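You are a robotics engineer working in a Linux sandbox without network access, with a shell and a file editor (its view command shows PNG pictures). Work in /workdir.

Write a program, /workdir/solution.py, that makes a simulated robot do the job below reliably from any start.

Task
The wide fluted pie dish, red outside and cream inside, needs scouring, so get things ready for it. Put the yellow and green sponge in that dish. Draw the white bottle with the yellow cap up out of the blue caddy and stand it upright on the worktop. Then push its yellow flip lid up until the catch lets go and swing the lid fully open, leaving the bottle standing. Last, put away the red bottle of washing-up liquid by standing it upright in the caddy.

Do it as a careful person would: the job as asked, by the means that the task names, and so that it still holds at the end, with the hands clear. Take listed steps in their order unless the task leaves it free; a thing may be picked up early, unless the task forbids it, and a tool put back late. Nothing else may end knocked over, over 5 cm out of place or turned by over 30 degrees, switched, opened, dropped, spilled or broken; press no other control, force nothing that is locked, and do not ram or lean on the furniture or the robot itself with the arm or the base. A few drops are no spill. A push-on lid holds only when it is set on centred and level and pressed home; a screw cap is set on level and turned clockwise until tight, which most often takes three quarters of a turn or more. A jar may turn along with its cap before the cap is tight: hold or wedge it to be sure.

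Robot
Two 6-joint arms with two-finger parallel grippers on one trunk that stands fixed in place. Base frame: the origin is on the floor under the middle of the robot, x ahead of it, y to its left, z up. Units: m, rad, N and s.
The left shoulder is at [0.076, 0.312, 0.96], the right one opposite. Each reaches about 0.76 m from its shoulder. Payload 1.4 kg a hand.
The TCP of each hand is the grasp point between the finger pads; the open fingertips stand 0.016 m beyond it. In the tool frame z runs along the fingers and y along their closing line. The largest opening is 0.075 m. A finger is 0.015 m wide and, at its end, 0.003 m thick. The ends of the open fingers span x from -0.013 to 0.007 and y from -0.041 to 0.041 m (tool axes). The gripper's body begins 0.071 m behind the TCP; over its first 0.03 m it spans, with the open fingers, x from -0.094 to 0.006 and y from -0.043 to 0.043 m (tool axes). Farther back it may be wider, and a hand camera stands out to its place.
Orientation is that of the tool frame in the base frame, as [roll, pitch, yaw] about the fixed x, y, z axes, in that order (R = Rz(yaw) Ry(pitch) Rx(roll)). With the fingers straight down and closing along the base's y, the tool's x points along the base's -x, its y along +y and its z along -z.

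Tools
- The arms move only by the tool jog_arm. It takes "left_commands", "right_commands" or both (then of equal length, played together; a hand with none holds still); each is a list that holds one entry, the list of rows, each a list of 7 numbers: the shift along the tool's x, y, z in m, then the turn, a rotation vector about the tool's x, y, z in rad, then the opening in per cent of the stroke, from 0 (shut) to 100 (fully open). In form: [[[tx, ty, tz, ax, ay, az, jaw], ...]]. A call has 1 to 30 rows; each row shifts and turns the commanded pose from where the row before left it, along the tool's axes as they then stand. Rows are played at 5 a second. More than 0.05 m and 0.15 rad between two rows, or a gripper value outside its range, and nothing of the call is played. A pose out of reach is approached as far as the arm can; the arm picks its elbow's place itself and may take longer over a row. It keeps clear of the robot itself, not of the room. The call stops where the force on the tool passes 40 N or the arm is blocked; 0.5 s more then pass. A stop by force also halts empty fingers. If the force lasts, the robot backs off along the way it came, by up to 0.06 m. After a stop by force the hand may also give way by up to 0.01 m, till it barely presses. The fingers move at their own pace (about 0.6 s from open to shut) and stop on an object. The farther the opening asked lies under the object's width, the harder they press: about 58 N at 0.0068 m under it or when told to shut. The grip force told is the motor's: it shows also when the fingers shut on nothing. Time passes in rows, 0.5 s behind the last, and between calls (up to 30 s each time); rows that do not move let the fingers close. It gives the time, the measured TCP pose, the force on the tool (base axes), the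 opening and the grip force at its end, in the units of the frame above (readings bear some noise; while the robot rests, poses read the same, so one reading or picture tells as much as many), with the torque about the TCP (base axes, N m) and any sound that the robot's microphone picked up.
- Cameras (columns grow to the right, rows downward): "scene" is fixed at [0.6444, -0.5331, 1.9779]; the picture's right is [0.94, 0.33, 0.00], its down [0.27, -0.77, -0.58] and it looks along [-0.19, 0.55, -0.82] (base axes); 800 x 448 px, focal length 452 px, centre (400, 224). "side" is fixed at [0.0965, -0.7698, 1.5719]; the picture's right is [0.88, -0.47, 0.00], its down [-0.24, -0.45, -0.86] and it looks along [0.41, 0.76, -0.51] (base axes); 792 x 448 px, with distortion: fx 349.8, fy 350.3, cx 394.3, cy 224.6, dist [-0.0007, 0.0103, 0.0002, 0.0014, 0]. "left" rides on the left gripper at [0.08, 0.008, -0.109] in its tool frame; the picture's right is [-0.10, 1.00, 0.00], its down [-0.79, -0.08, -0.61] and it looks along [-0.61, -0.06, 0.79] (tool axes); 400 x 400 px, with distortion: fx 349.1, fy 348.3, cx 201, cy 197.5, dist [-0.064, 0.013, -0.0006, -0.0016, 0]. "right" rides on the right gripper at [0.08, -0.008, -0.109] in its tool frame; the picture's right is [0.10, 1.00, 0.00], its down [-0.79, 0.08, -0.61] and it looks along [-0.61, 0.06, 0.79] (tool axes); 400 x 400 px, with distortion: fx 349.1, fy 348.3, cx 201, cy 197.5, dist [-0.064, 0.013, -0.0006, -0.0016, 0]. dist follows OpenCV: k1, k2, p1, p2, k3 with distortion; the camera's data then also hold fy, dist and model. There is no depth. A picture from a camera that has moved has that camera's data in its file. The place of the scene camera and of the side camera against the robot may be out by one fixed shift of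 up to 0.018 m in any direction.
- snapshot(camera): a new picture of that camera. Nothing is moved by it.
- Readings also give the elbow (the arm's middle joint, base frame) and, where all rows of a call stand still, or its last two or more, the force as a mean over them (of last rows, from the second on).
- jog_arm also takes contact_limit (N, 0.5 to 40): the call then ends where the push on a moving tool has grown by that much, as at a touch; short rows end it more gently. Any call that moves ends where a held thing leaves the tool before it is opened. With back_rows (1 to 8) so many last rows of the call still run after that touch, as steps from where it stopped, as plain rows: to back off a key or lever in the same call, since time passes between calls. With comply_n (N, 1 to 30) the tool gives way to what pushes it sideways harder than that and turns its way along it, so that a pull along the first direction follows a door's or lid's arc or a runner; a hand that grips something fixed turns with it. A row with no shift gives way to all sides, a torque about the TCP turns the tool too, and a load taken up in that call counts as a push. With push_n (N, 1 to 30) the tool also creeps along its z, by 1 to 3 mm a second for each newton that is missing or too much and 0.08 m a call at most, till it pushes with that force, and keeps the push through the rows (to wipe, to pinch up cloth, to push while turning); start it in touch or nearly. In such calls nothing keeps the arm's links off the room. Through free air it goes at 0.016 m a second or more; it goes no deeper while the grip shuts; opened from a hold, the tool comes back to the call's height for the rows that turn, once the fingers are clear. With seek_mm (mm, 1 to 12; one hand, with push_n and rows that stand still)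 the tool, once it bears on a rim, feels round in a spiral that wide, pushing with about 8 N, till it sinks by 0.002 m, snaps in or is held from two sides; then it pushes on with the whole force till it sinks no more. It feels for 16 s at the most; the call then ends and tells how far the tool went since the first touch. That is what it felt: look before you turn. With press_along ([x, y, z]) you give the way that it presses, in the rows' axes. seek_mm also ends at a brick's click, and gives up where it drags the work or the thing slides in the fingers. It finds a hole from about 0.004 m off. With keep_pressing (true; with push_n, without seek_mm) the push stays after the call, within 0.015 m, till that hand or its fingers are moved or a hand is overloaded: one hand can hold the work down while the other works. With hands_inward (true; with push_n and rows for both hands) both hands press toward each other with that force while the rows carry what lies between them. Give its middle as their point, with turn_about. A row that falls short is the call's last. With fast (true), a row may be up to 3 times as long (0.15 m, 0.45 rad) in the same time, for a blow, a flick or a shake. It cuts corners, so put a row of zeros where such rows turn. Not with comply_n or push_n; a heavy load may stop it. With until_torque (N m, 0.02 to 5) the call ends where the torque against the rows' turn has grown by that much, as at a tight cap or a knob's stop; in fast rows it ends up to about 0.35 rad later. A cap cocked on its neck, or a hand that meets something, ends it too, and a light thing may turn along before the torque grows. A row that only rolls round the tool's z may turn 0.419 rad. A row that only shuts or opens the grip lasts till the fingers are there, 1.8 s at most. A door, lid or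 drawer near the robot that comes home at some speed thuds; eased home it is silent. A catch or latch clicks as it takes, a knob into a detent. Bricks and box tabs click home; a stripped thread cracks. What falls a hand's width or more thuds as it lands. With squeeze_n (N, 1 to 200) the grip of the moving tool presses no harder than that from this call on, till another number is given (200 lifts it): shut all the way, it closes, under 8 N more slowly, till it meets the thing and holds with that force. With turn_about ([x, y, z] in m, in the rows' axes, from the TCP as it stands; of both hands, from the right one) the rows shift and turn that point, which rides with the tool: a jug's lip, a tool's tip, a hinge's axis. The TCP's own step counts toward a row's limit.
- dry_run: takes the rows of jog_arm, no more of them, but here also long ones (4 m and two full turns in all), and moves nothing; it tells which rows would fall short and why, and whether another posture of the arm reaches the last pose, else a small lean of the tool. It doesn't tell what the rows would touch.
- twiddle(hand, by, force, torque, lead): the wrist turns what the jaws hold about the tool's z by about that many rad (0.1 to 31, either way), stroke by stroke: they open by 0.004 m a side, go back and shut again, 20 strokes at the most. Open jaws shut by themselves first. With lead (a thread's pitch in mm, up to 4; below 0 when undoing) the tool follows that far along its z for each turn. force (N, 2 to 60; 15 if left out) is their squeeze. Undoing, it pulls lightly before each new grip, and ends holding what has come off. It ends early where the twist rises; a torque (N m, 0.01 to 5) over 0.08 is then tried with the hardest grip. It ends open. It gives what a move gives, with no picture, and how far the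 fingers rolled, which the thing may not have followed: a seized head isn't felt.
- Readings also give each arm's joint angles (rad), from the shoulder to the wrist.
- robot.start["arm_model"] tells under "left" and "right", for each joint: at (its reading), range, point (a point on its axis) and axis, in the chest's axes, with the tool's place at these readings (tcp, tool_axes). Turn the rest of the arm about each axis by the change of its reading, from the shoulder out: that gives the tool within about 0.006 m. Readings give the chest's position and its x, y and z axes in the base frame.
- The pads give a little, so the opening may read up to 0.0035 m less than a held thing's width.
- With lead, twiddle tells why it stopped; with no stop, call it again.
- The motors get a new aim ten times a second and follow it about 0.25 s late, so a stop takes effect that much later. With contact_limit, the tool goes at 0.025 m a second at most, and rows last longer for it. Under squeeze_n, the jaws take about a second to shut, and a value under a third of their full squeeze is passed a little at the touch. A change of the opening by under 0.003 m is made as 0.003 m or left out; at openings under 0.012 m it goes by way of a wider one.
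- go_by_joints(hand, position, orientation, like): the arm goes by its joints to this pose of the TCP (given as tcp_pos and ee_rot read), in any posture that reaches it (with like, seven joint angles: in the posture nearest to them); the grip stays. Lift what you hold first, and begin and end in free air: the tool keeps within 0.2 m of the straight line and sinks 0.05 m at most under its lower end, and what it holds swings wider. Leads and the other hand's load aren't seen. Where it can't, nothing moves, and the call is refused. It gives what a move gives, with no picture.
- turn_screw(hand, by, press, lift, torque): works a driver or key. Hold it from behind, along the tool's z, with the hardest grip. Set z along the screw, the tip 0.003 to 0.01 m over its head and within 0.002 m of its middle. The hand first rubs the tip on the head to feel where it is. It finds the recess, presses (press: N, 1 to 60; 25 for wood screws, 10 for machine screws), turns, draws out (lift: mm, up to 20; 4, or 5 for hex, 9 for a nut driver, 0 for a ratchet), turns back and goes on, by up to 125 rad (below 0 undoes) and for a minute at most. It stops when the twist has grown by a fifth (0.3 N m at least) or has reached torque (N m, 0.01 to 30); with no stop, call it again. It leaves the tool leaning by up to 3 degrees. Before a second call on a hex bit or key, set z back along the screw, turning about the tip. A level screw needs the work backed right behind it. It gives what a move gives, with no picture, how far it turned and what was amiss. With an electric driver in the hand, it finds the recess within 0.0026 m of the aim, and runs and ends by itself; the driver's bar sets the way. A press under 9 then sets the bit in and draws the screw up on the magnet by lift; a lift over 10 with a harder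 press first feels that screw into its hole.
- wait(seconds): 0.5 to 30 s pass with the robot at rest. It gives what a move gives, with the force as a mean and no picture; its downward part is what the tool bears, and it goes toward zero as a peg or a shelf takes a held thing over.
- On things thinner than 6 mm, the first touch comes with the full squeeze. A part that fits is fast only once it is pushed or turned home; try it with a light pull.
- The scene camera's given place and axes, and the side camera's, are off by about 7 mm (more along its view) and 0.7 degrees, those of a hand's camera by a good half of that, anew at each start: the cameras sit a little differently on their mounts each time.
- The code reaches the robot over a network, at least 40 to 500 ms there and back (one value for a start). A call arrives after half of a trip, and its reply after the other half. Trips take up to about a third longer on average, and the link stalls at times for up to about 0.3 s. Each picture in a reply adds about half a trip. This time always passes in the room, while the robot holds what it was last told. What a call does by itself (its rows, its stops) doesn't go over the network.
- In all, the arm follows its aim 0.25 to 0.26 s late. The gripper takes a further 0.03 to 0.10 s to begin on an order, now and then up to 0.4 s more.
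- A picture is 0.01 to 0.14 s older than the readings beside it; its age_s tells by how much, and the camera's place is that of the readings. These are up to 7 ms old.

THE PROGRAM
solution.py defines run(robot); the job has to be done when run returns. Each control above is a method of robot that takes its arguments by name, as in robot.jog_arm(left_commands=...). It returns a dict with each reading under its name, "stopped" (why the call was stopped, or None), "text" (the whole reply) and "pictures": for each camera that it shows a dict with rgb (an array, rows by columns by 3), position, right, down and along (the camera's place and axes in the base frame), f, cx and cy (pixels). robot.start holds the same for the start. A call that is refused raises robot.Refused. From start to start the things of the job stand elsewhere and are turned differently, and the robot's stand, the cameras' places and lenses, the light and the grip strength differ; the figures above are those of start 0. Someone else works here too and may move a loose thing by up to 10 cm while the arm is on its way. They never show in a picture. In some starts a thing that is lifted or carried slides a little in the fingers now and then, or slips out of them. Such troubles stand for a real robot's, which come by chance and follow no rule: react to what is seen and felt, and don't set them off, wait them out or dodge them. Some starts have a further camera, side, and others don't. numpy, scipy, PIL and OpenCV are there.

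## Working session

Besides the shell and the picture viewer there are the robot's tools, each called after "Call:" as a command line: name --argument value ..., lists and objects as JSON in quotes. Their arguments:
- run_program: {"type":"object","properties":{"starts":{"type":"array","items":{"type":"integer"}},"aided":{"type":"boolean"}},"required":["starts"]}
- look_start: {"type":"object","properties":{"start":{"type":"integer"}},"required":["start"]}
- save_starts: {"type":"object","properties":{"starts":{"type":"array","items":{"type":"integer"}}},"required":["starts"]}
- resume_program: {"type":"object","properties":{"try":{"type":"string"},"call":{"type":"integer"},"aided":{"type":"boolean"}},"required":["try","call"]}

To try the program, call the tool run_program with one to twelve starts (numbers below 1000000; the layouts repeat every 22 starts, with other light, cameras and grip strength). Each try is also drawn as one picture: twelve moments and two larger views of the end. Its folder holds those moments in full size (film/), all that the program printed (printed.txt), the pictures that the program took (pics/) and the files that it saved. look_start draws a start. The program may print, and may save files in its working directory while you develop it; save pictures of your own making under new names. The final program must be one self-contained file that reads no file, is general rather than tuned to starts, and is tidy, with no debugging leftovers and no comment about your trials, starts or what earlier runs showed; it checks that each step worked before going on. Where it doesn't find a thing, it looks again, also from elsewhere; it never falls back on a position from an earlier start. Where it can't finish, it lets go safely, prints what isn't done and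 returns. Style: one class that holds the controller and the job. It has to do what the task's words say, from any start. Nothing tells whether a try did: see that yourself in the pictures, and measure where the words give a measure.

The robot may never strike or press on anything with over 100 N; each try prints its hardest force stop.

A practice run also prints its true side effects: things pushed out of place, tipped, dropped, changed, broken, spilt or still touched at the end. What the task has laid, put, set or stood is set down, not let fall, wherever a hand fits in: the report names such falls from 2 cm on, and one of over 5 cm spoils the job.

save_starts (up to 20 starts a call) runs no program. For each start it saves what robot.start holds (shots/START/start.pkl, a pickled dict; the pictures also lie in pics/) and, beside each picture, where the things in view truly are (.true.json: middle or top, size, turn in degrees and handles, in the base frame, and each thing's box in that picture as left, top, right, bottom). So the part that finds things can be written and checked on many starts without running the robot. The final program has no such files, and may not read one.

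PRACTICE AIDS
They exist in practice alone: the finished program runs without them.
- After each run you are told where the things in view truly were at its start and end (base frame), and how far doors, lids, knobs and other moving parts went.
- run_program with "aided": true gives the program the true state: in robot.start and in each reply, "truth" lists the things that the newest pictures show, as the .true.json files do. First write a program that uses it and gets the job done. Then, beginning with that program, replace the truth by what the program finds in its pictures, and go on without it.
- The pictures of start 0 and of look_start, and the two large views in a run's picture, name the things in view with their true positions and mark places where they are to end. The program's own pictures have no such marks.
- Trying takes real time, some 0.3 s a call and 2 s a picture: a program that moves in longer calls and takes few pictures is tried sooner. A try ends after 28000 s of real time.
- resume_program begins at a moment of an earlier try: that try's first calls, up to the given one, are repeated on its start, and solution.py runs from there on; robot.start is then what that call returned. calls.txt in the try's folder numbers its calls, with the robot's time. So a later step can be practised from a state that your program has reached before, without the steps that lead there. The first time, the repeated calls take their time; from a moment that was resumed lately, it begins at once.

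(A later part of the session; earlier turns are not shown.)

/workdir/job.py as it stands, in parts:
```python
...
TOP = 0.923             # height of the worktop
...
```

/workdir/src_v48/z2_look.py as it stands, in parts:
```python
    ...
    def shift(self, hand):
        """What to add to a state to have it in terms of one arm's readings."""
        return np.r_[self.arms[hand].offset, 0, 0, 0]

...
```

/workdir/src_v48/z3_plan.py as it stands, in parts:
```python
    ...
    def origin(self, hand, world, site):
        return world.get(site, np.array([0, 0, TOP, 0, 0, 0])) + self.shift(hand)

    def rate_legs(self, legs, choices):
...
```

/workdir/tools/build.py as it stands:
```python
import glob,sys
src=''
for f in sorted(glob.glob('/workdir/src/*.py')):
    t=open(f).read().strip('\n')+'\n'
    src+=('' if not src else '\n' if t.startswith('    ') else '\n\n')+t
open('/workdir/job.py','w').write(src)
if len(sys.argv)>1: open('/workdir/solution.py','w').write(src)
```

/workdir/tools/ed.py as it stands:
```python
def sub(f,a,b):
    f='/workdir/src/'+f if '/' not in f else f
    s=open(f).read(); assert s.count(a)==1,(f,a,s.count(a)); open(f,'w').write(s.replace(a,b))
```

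View /workdir/view/p.png

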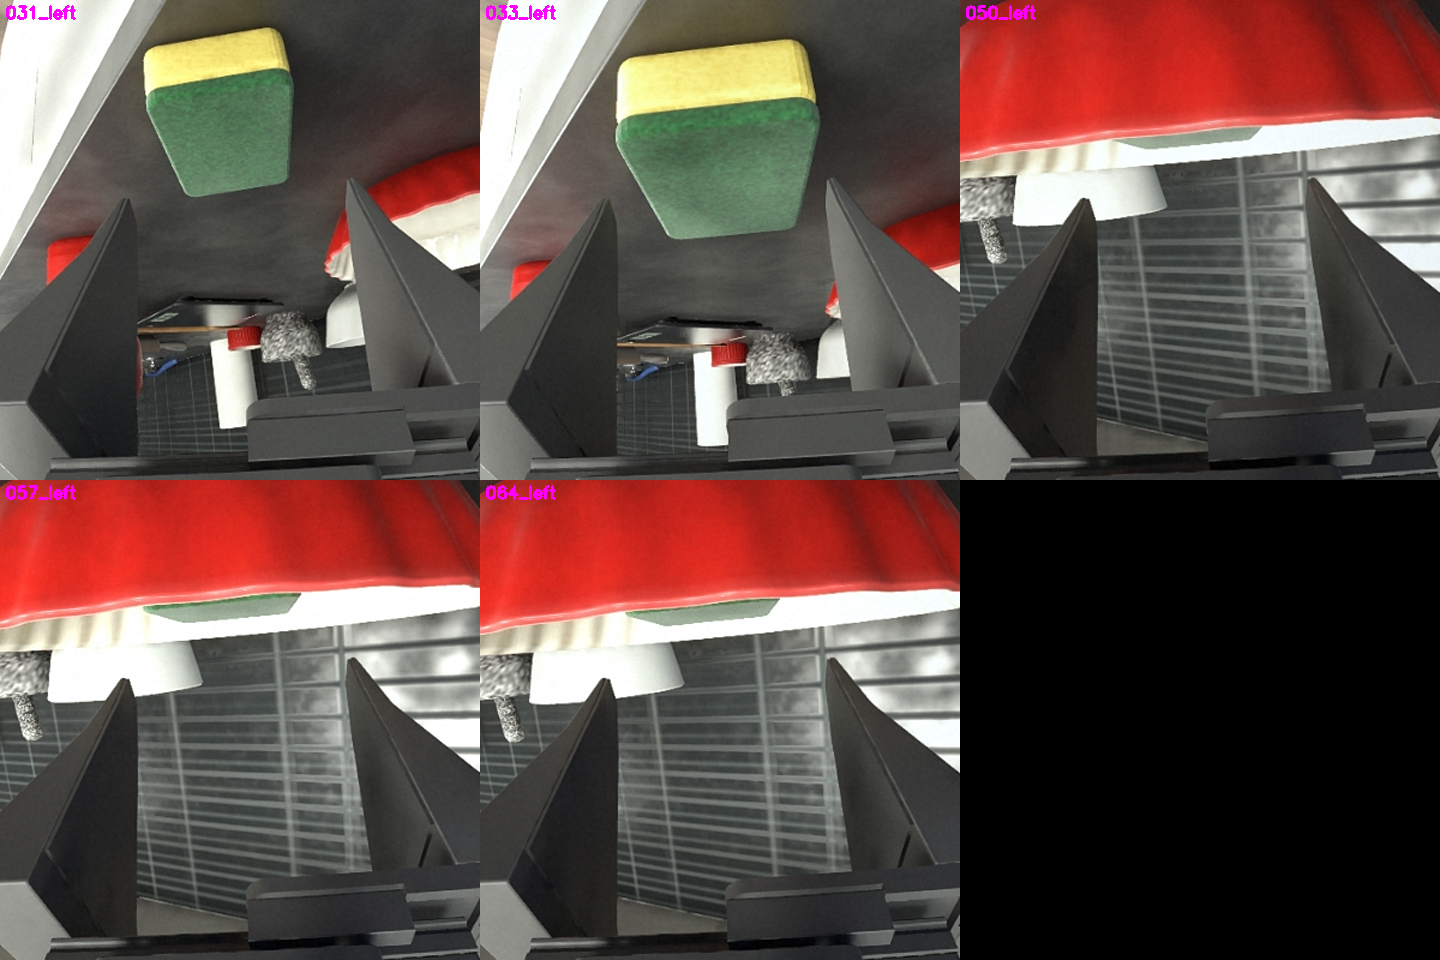

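```bash
cd /workdir && grep -n "Next: stand the white" -A75 runs/048_start73/log.txt | cut -c1-230 | head -90
```

```text
49:Next: stand the white bottle on the worktop
50-[34] STALE ['caddy', 'white bottle'] (44,19)
51-  plan (('white bottle', 'left', 'worktop'),) [-0.13   0.111  0.     0.     0.483 -0.037  0.     0.     0.009] margin 23 cost 0.46
52-[35] 100.5 L pick_up>close_in>travel>swing p=(508,273,1129) hp=-7,7 e=(1,2,-4) 0.6d aim=(0,-1,-3) w=0.0 gap=75.0
53-[36] survey 68 unsure [] w(0.568,0.256,0.927,-90)(27,55) r(0.524,-0.224,0.923,-83)(12,23) c(0.621,0.336,0.923,-90)(21,45) d(0.727,-0.049,0.923,-90)(22,22) s(0.727,-0.051,0.931,-163)(27,33)
54-      TRUE d(0.705,-0.071,0.923,6) c(0.600,0.291,0.923,-90) w(0.541,0.201,0.927,-90) r(0.512,-0.247,0.923,93) s(0.700,-0.084,0.930,-162) tilts [] lid -0.0
55-Trouble: something has been moved
56-[38] 104.2 R jaws (0.075,) gap=75.0 force=0.0 e=(0,0,0)
57-[39] 105.3 R recover>let_go>park>travel>swing p=(283,-301,1179) hp=-0,30 e=(3,-1,-1) 0.4d aim=(-1,-0,2) w=0.0 gap=75.0
58-[41] 107.5 L jaws (0.075,) gap=75.0 force=0.1 e=(0,1,0)
59-[42] 110.0 L recover>let_go>draw_back>line p=(416,285,1141) hp=-7,6 e=(-3,1,2) 0.4d aim=(-1,0,-4) w=0.0 gap=75.0
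60-[43] 113.0 L recover>let_go>park>travel>swing p=(281,300,1181) hp=-0,29 e=(1,-0,1) 0.7d aim=(-3,0,3) w=0.0 gap=75.0
61-[44] survey 0 unsure [] w(0.568,0.256,0.927,-90)(27,55) r(0.524,-0.224,0.923,-83)(12,23) c(0.621,0.336,0.923,-90)(21,45) d(0.727,-0.049,0.923,-90)(22,22) s(0.727,-0.051,0.931,-163)(27,33)
62-      TRUE d(0.705,-0.071,0.923,6) c(0.600,0.291,0.923,-90) w(0.541,0.201,0.927,-90) r(0.512,-0.247,0.923,93) s(0.700,-0.084,0.930,-162) tilts [] lid -0.0
63:Next: stand the white bottle on the worktop
64-  plan (('white bottle', 'left', 'worktop'),) [-0.109  0.116  0.     0.     0.44  -0.067  0.     0.    -0.042] margin 27 cost 0.40
65-[45] 121.6 L pick_up>close_in>travel>swing p=(461,243,1130) hp=-6,7 e=(-0,-1,-4) 0.7d aim=(1,-1,-2) w=0.0 gap=75.0
66-[46] survey 0 unsure [] w(0.568,0.256,0.927,-90)(27,55) r(0.524,-0.224,0.923,-83)(12,23) c(0.621,0.336,0.923,-90)(21,45) d(0.727,-0.049,0.923,-90)(22,22) s(0.727,-0.051,0.931,-163)(27,33)
67-      TRUE d(0.705,-0.071,0.923,6) c(0.600,0.291,0.923,-90) w(0.541,0.201,0.927,-90) r(0.512,-0.247,0.923,93) s(0.700,-0.084,0.930,-162) tilts [] lid -0.0
68-[47] sight L white bottle (0.551,0.202,0.906,-91) reach 0.06 lean [-1.4  2.5] sup 0.81  offset (-17,-47,-21) vs true (10,1,-21) -1
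69-[48] 127.2 L pick_up>close_in>line p=(507,205,1108) hp=-7,6 e=(-1,-2,1) 0.6d aim=(3,-0,4) w=0.0 gap=75.0
70-[49] sight L white bottle (0.552,0.201,0.907,-92) reach 0.025 lean [-0.6  3.7] sup 0.68  offset (-16,-47,-20) vs true (11,0,-20) -2
71-[50] 131.5 L pick_up>close_in>line p=(554,202,1105) hp=-6,7 e=(0,1,2) 0.4d aim=(3,1,3) w=0.0 gap=75.0
72-[51] 133.2 L jaws (0, 200) gap=39.2 force=53.9 e=(1,1,2)
73-[52] 134.2 L pick_up>line p=(555,202,1122) hp=-6,7 e=(1,0,-6) 0.8d aim=(-1,-0,86) w=6.5 gap=39.2
74-[54] 136.3 L pick_up>line p=(552,200,1258) hp=-7,6 e=(-2,-1,5) 0.9d aim=(-7,0,71) w=6.6 gap=39.2
75-[55] survey 0 unsure ['white bottle'] w(0.569,0.247,0.927,-93)(30,46) r(0.524,-0.224,0.923,-83)(12,23) c(0.621,0.336,0.923,-90)(21,45) d(0.727,-0.049,0.923,-90)(22,22) s(0.727,-0.051,0.931,-163)(27,33)
76-      TRUE d(0.705,-0.071,0.923,6) c(0.600,0.291,0.923,-90) w(0.539,0.201,1.078,-90) r(0.512,-0.247,0.923,93) s(0.700,-0.084,0.930,-162) tilts [('cream', 1)] lid 0.0
77-  replan (('white bottle', 'left', 'worktop'),) [ 0.462 -0.071  0.     0.     0.44  -0.06   0.     0.    -0.029] margin 33 cost 0.31
78-[59] 145.6 L set_down>travel>swing p=(426,-114,1130) hp=-2,8 e=(0,-7,-14) 1.4d aim=(-0,9,57) w=6.9 gap=39.2
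79-[60] survey 0 unsure ['white bottle'] w(0.437,-0.064,0.923,-88)(31,57) r(0.524,-0.224,0.923,-83)(12,23) c(0.621,0.336,0.923,-90)(21,45) d(0.727,-0.049,0.923,-90)(22,22) s(0.727,-0.051,0.931,-163)(27,33)
80-      TRUE d(0.705,-0.071,0.923,6) c(0.600,0.291,0.923,-90) w(0.406,-0.121,0.938,-85) r(0.512,-0.247,0.923,93) s(0.700,-0.084,0.930,-162) tilts [('cream', 3)] lid 0.8
81-[61] 147.6 L set_down>settle p=(428,-107,1137) hp=-1,7 e=(3,1,-7) 0.6d aim=(-0,10,61) w=6.8 gap=39.0
82-[62] 148.5 L set_down>settle p=(426,-107,1141) hp=-2,7 e=(0,0,-3) 0.8d aim=(-3,7,66) w=6.7 gap=39.0
83-[63] 149.5 L set_down>line p=(425,-107,1131) hp=-2,7 e=(-1,0,2) 0.2d aim=(-1,5,58) w=6.7 gap=39.0
84-[64] 150.5 L set_down>line p=(424,-107,1114) hp=-2,6 e=(-1,1,7) 1.2d aim=(1,2,46) w=6.7 gap=39.0
85-[65] 151.4 L set_down>lower>line p=(427,-105,1112) hp=-1,4 e=(2,3,29) 3.3d aim=(1,-2,4) w=6.7 gap=39.2
86-[66] 153.6 L set_down>lower>line p=(426,-104,1113) hp=-2,7 e=(0,3,0) 0.7d aim=(0,-0,13) w=6.7 gap=39.0
87-[67] 155.5 L jaws (0.075,) gap=75.0 force=0.1 e=(-0,2,-0)
88-[68] 158.0 L set_down>let_go>draw_back>line p=(336,-104,1122) hp=-2,7 e=(-0,1,-1) 0.5d aim=(-1,3,5) w=0.0 gap=75.0
89-[69] sight L white bottle (0.413,-0.104,0.916,-89) reach 0.025 lean [0.9 1.7] sup 0.73  offset (-26,-47,-7) vs true (13,7,-7) -4
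90-[70] 164.6 L set_down>let_go>park>travel>swing p=(276,301,1182) hp=-0,29 e=(-4,1,2) 0.8d aim=(1,-0,-1) w=0.0 gap=75.0
91-[71] survey 31 unsure [] w(0.416,-0.078,0.923,-89)(16,33) r(0.524,-0.224,0.923,-83)(12,23) c(0.621,0.336,0.923,-90)(21,45) d(0.727,-0.049,0.923,-90)(22,22) s(0.727,-0.051,0.931,-163)(27,33)
92-      TRUE d(0.705,-0.071,0.923,6) c(0.600,0.291,0.923,-90) w(0.400,-0.111,0.923,-85) r(0.512,-0.247,0.923,93) s(0.700,-0.084,0.930,-162) tilts [] lid -0.0
93-Next: open the flip lid
94-[71] STALE ['white bottle'] (30,-28)
95-  choice [0.13  0.038 0.245] margin 32
96-[72] 179.4 L open_lid>close_in>travel>swing p=(419,-22,1057) hp=-89,2 e=(-0,-2,6) 1.0d aim=(3,1,1) w=0.0 gap=75.0
97-[73] survey 41 unsure [] w(0.416,-0.078,0.923,-89)(16,33) r(0.524,-0.224,0.923,-83)(12,23) c(0.621,0.336,0.923,-90)(21,45) d(0.727,-0.049,0.923,-90)(22,22) s(0.727,-0.051,0.931,-163)(27,33)
98-      TRUE d(0.705,-0.071,0.923,6) c(0.600,0.291,0.923,-90) w(0.400,-0.111,0.923,-85) r(0.512,-0.247,0.923,93) s(0.700,-0.084,0.930,-162) tilts [] lid -0.0
99-Trouble: something has been moved
100-[75] 183.0 R jaws (0.075,) gap=75.0 force=0.1 e=(-0,-0,0)
101-[76] 184.1 R recover>let_go>park>travel>swing p=(278,-298,1179) hp=1,30 e=(-2,2,-1) 0.6d aim=(-2,1,-2) w=0.0 gap=75.0
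102-[78] 186.3 L jaws (0.075,) gap=75.0 force=0.1 e=(-0,-0,0)
103-[79] 188.6 L recover>let_go>draw_back>line p=(417,69,1060) hp=-89,2 e=(-0,1,0) 0.2d aim=(-3,2,0) w=0.0 gap=75.0
104-[80] 196.1 L recover>let_go>park>travel>swing p=(278,302,1183) hp=0,29 e=(-2,2,3) 0.7d aim=(-2,1,1) w=0.0 gap=75.0
105-[81] survey 0 unsure [] w(0.416,-0.078,0.923,-89)(16,33) r(0.524,-0.224,0.923,-83)(12,23) c(0.621,0.336,0.923,-90)(21,45) d(0.727,-0.049,0.923,-90)(22,22) s(0.727,-0.051,0.931,-163)(27,33)
106-      TRUE d(0.705,-0.071,0.923,6) c(0.600,0.291,0.923,-90) w(0.400,-0.111,0.923,-85) r(0.512,-0.247,0.923,93) s(0.700,-0.084,0.930,-162) tilts [] lid -0.0
107-Next: open the flip lid
108-  choice [0.13  0.055 0.247] margin 34
109-[82] 209.4 L open_lid>close_in>travel>swing p=(386,10,1052) hp=-90,3 e=(-2,2,-1) 0.3d aim=(3,-1,-6) w=0.0 gap=75.0
110-[83] survey 0 unsure [] w(0.416,-0.078,0.923,-89)(16,33) r(0.524,-0.224,0.923,-83)(12,23) c(0.621,0.336,0.923,-90)(21,45) d(0.727,-0.049,0.923,-90)(22,22) s(0.727,-0.051,0.931,-163)(27,33)
111-      TRUE d(0.705,-0.071,0.923,6) c(0.600,0.291,0.923,-90) w(0.400,-0.111,0.923,-85) r(0.512,-0.247,0.923,93) s(0.700,-0.084,0.930,-162) tilts [] lid -0.0
112-[84] sight L white bottle (0.412,-0.114,0.910,-87) reach 0.06 lean [-0.8  4.3] sup 0.47  offset (-4,-36,-13) vs true (12,-3,-13) -2
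113-[85] 214.1 L open_lid>close_in>line p=(407,-31,1039) hp=-88,4 e=(-1,0,-5) 1.2d aim=(2,-4,0) w=0.0 gap=75.0
114-[86] sight L white bottle (0.411,-0.113,0.910,-86) reach 0.025 lean [-0.6  3.9] sup 0.26  offset (-5,-35,-13) vs true (11,-2,-13) -1
115-[87] 217.9 L open_lid>close_in>line p=(410,-105,1038) hp=-86,3 e=(-0,-0,-3) 0.5d aim=(0,-3,-2) w=0.0 gap=75.0
116-[88] 219.6 L jaws (0, 200) gap=45.2 force=54.3 e=(0,-1,-3)
117-[89] 221.3 R jaws (0,) gap=0.0 force=42.0 e=(-3,3,-1)
118-[90] 226.9 R open_lid>travel>swing p=(303,-120,1126) hp=18,0 e=(3,-0,-2) 0.7d aim=(-0,0,-2) w=0.0 gap=0.0
119-[91] sight R white bottle (0.404,-0.110,0.918,-85) reach 0.05 lean [-0.1  1.8] sup 0.67  offset (-12,-32,-5) vs true (5,1,-5) 0
120-[92] 230.6 R open_lid>pop_lid>line p=(355,-116,1114) hp=19,0 e=(-1,-0,-3) 0.5d aim=(1,1,7) w=0.0 gap=0.0
121-[93] 231.7 R open_lid>pop_lid>settle p=(356,-117,1115) hp=19,0 e=(0,-1,-1) 0.3d aim=(1,1,7) w=0.0 gap=0.0
122-[94] sight R white bottle (0.405,-0.111,0.920,-85) reach 0.012 lean [-0.   0.7] sup 0.67  offset (-11,-34,-3) vs true (6,-0,-3) 0
123-[95] 235.1 R open_lid>pop_lid>line p=(371,-116,1118) hp=19,0 e=(0,0,-1) 0.3d aim=(1,0,7) w=0.0 gap=0.0
124-[96] 240.0 R open_lid>pop_lid p=(357,-126,1228) hp=18,-19 e=(-15,-10,104) 20.0d aim=(-2,-2,6) w=0.0 gap=0.0
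125-[97] 241.5 R open_lid>pop_lid>line p=(323,-138,1229) hp=17,-20 e=(-1,-1,2) 0.5d aim=(1,0,-4) w=0.0 gap=0.0
126-[98] 244.0 R open_lid>line p=(335,-120,1130) hp=19,-0 e=(1,-0,0) 0.3d aim=(-0,-0,-5) w=0.0 gap=0.0
127-[99] sight R white bottle (0.405,-0.110,0.919,-85) reach 0.012 lean [-0.4  0.6] sup 0.57 lid 60/65.0 offset (-11,-32,-4) vs true (5,1,-4) 0
128-[100] 248.6 R open_lid>swing_lid>line p=(369,-113,1145) hp=19,12 e=(-1,2,0) 0.2d aim=(1,-1,3) w=0.0 gap=0.0
129-[101] 253.2 R open_lid>swing_lid p=(437,-109,1148) hp=19,23 e=(-1,1,11) 1.8d aim=(1,-1,-12) w=0.0 gap=0.0
130-[102] 255.3 R open_lid>swing_lid>line p=(402,-113,1180) hp=19,25 e=(1,-0,-1) 0.4d aim=(-2,-1,6) w=0.0 gap=0.0
131-[103] 257.6 R open_lid>swing_lid>line p=(350,-118,1161) hp=19,-0 e=(1,-1,2) 0.3d aim=(-2,-0,-1) w=0.0 gap=0.0
132-[104] 259.1 R open_lid>line p=(334,-118,1130) hp=19,-0 e=(-0,0,1) 0.4d aim=(-1,-1,-1) w=0.0 gap=0.0
133-[105] sight R white bottle (0.405,-0.110,0.919,-85) reach 0.012 lean [0.  1.5] sup 0.68 lid 150/150.0 offset (-11,-32,-4) vs true (5,1,-4) 0
134-[106] 262.6 R open_lid>line p=(305,-120,1139) hp=19,-0 e=(0,-0,0) 0.4d aim=(-2,-1,4) w=0.0 gap=0.0
135-[107] 267.8 R open_lid>park>travel>swing p=(279,-300,1180) hp=0,30 e=(-1,0,-0) 0.3d aim=(-1,-0,2) w=0.0 gap=0.0
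136-[108] 269.5 R jaws (0.075,) gap=74.6 force=0.1 e=(-1,0,0)
137-[109] 271.0 L jaws (0.075,) gap=75.0 force=0.1 e=(1,-1,-3)
138-[110] 273.4 L open_lid>let_go>draw_back>line p=(406,-17,1046) hp=-86,3 e=(1,-1,0) 0.4d aim=(-2,3,2) w=0.0 gap=75.0
```

```bash
cd /workdir; python3 tools/nudges.py | tail -20; cat > /tmp/e.py <<'EOF'
import sys; sys.path.insert(0,'tools')
from ed import sub
sub('src/z3_plan.py','''        return world.get(site, np.array([0, 0, TOP, 0, 0, 0])) + self.shift(hand)
''','''        """A site's state for one arm. The arm's own readings tell best where the worktop ends."""
        return world[site] + self.shift(hand) if site in world else (self.shift(hand) + TOP) * np.eye(6)[2]
''')
EOF
python3 /tmp/e.py; python3 tools/build.py x; wc -l solution.py; cd tools; export OMP_NUM_THREADS=1; cat mock3.py | head -60
```

```text
021_start14 136 325.6 cream cleaner [-24.  -3.   0.] near 0.13 0
033_start19 100 212.2 carry caddy [ 2. 18.  0.] near 0.31 0
033_start19 101 220.1 carry caddy [-4. 11.  0.] near 0.31 0
038_start46 114 280.3 cream cleaner [ 62.  50. -53.] near 0.06 73
038_start46 115 280.3 cream cleaner [  6.   7. -27.] near 0.06 90
043_start56 220 440.4 sponge [ 2.  0. 12.] near 0.05 None
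043_start56 221 442.1 sponge [ -1.   0. -12.] near 0.05 None
043_start56 230 459.4 sponge [ 1.  0. 10.] near 0.05 None
043_start56 231 461.2 sponge [ -1.   2. -10.] near 0.05 None
043_start56 240 478.7 sponge [ 4.  3. 11.] near 0.05 None
043_start56 241 480.4 sponge [ -3.   0. -12.] near 0.05 None
043_start56 250 498.1 sponge [ 2.  6. 11.] near 0.05 None
043_start56 251 499.9 sponge [ -2.  -1. -12.] near 0.05 None
046_start56 97 227.7 sponge [10. -8.  3.] near 0.06 None
048_start65 163 494.1 washing-up liquid [-10.   3. -20.] near 0.12 90
048_start70 66 240.3 cream cleaner [10.  0.  1.] near 0.05 5
048_start70 73 250.6 cream cleaner [-9.  0. -1.] near 0.05 0
1508 solution.py
from dims import *
import job
KEY=dict(white='white bottle',red='red bottle')
class R:
    class Refused(Exception): pass
class M(Job):
    def __init__(s,i,T=None,verbose=False):
        st,T0=load(i); r=R(); r.start=st; super().__init__(r); s.W={KEY.get(k,k):v.copy() for k,v in (T or T0).items()}; s.rows=0; s.calls=0; s.pics=0; s.tl=0.; s.verbose=verbose; s.worst=[]; s.out=[]
    def calibrate(s,h,p): return True
    def go(s,h,p): pass
    def jog(s,h,rows,**o): s.rows+=len(rows); s.calls+=1
    def play(s,h,goals,force=None):
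        goals=np.atleast_2d(goals); a=s.arms[h]
        if slack(goals).min()<-0.02: raise RuntimeError('out of reach')
        s.rows+=len(goals)+1; s.calls+=1; a.goal=goals[-1]; P=forward(h,a.goal)[0]; a.aim=P
        if force is not None and force[2]<-6.9: P=shifted(P,0.05*UP); s.tl=31*DEG
        s.reading[h+'_tcp_pos']=P[:3,3]; s.reading[h+'_ee_rot']=Rotation.from_matrix(P[:3,:3]).as_euler('xyz')
        if a.holds: s.W[a.holds]=state_of(P@np.linalg.inv(a.grip))
    def jaws(s,h,o,squeeze=200): s.reading[h+'_finger_gap']=o; s.calls+=1; s.rows+=3
    def shut_on(s,h,n,w,q): s.unsure.add(n); s.reading[h+'_finger_gap']=w
    def survey(s,at_rest=0):
        s.pics+=1; held={a.holds for a in s.arms.values()}
        for n in s.W:
            s.things[n]=s.W[n].copy()
            if n not in held: s.unsure.discard(n)
        return 0.0
    def sight(s,*a): s.pics+=1; s.lid=s.tl; return np.zeros(4)
    def swing_lid(s,t): super().swing_lid(t); s.tl=150*DEG
    def swing(s,h,*p,**k):
        a=s.arms[h]; c=np.array([a.goal,*p]); q=np.linspace(c[:-1],c[1:],30)
        if s.things:
            b=s.blocks(h,s.things,a.holds); m=s.margin(h,q,s.gap(h),b,a.model[12]).min()
            if a.holds: m=min(m,s.load_margin(h,s.thing(a.holds),forward(h,q)[0]@np.linalg.inv(a.grip),b).min())
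            s.out.append(f"{m*1e3:.0f}")
        super().swing(h,*p,**k)
    def best_plan(s,*a):
        p=super().best_plan(*a); s.out.append('|'+'+'.join(f'{n[0]}{h[0].upper()}{t[0]}' for n,h,t in p.legs)+f'({p.margin*1e3:.0f})'); return p
    def choose(s,rate,b):
        p=super().choose(rate,b)
        if len(b)==3: s.out.append(f'[h{p.choice[0]*1e3:.0f} p{p.choice[1]/DEG:.0f} s{p.choice[2]/DEG:.0f} m{p.margin*1e3:.0f} at {s.things["white bottle"][0]:.2f} yaw {s.things["white bottle"][3]/DEG:.0f}]')
        return p
    def open_lid(s): s.out.append('|lid'); super().open_lid()
def go(i,T=None):
    m=M(i,T); t=time.time()
    job.print=lambda *a:m.out.append('\n     !!'+' '.join(map(str,a))) if a[0] not in('Next:','The job is done.') else 0
    m.run(); print(i,f'{time.time()-t:.0f}s rows {m.rows} calls {m.calls} pics {m.pics}',*m.out,flush=True)
if __name__=='__main__':
    for i in range(int(sys.argv[1]),int(sys.argv[2])): go(i)
```

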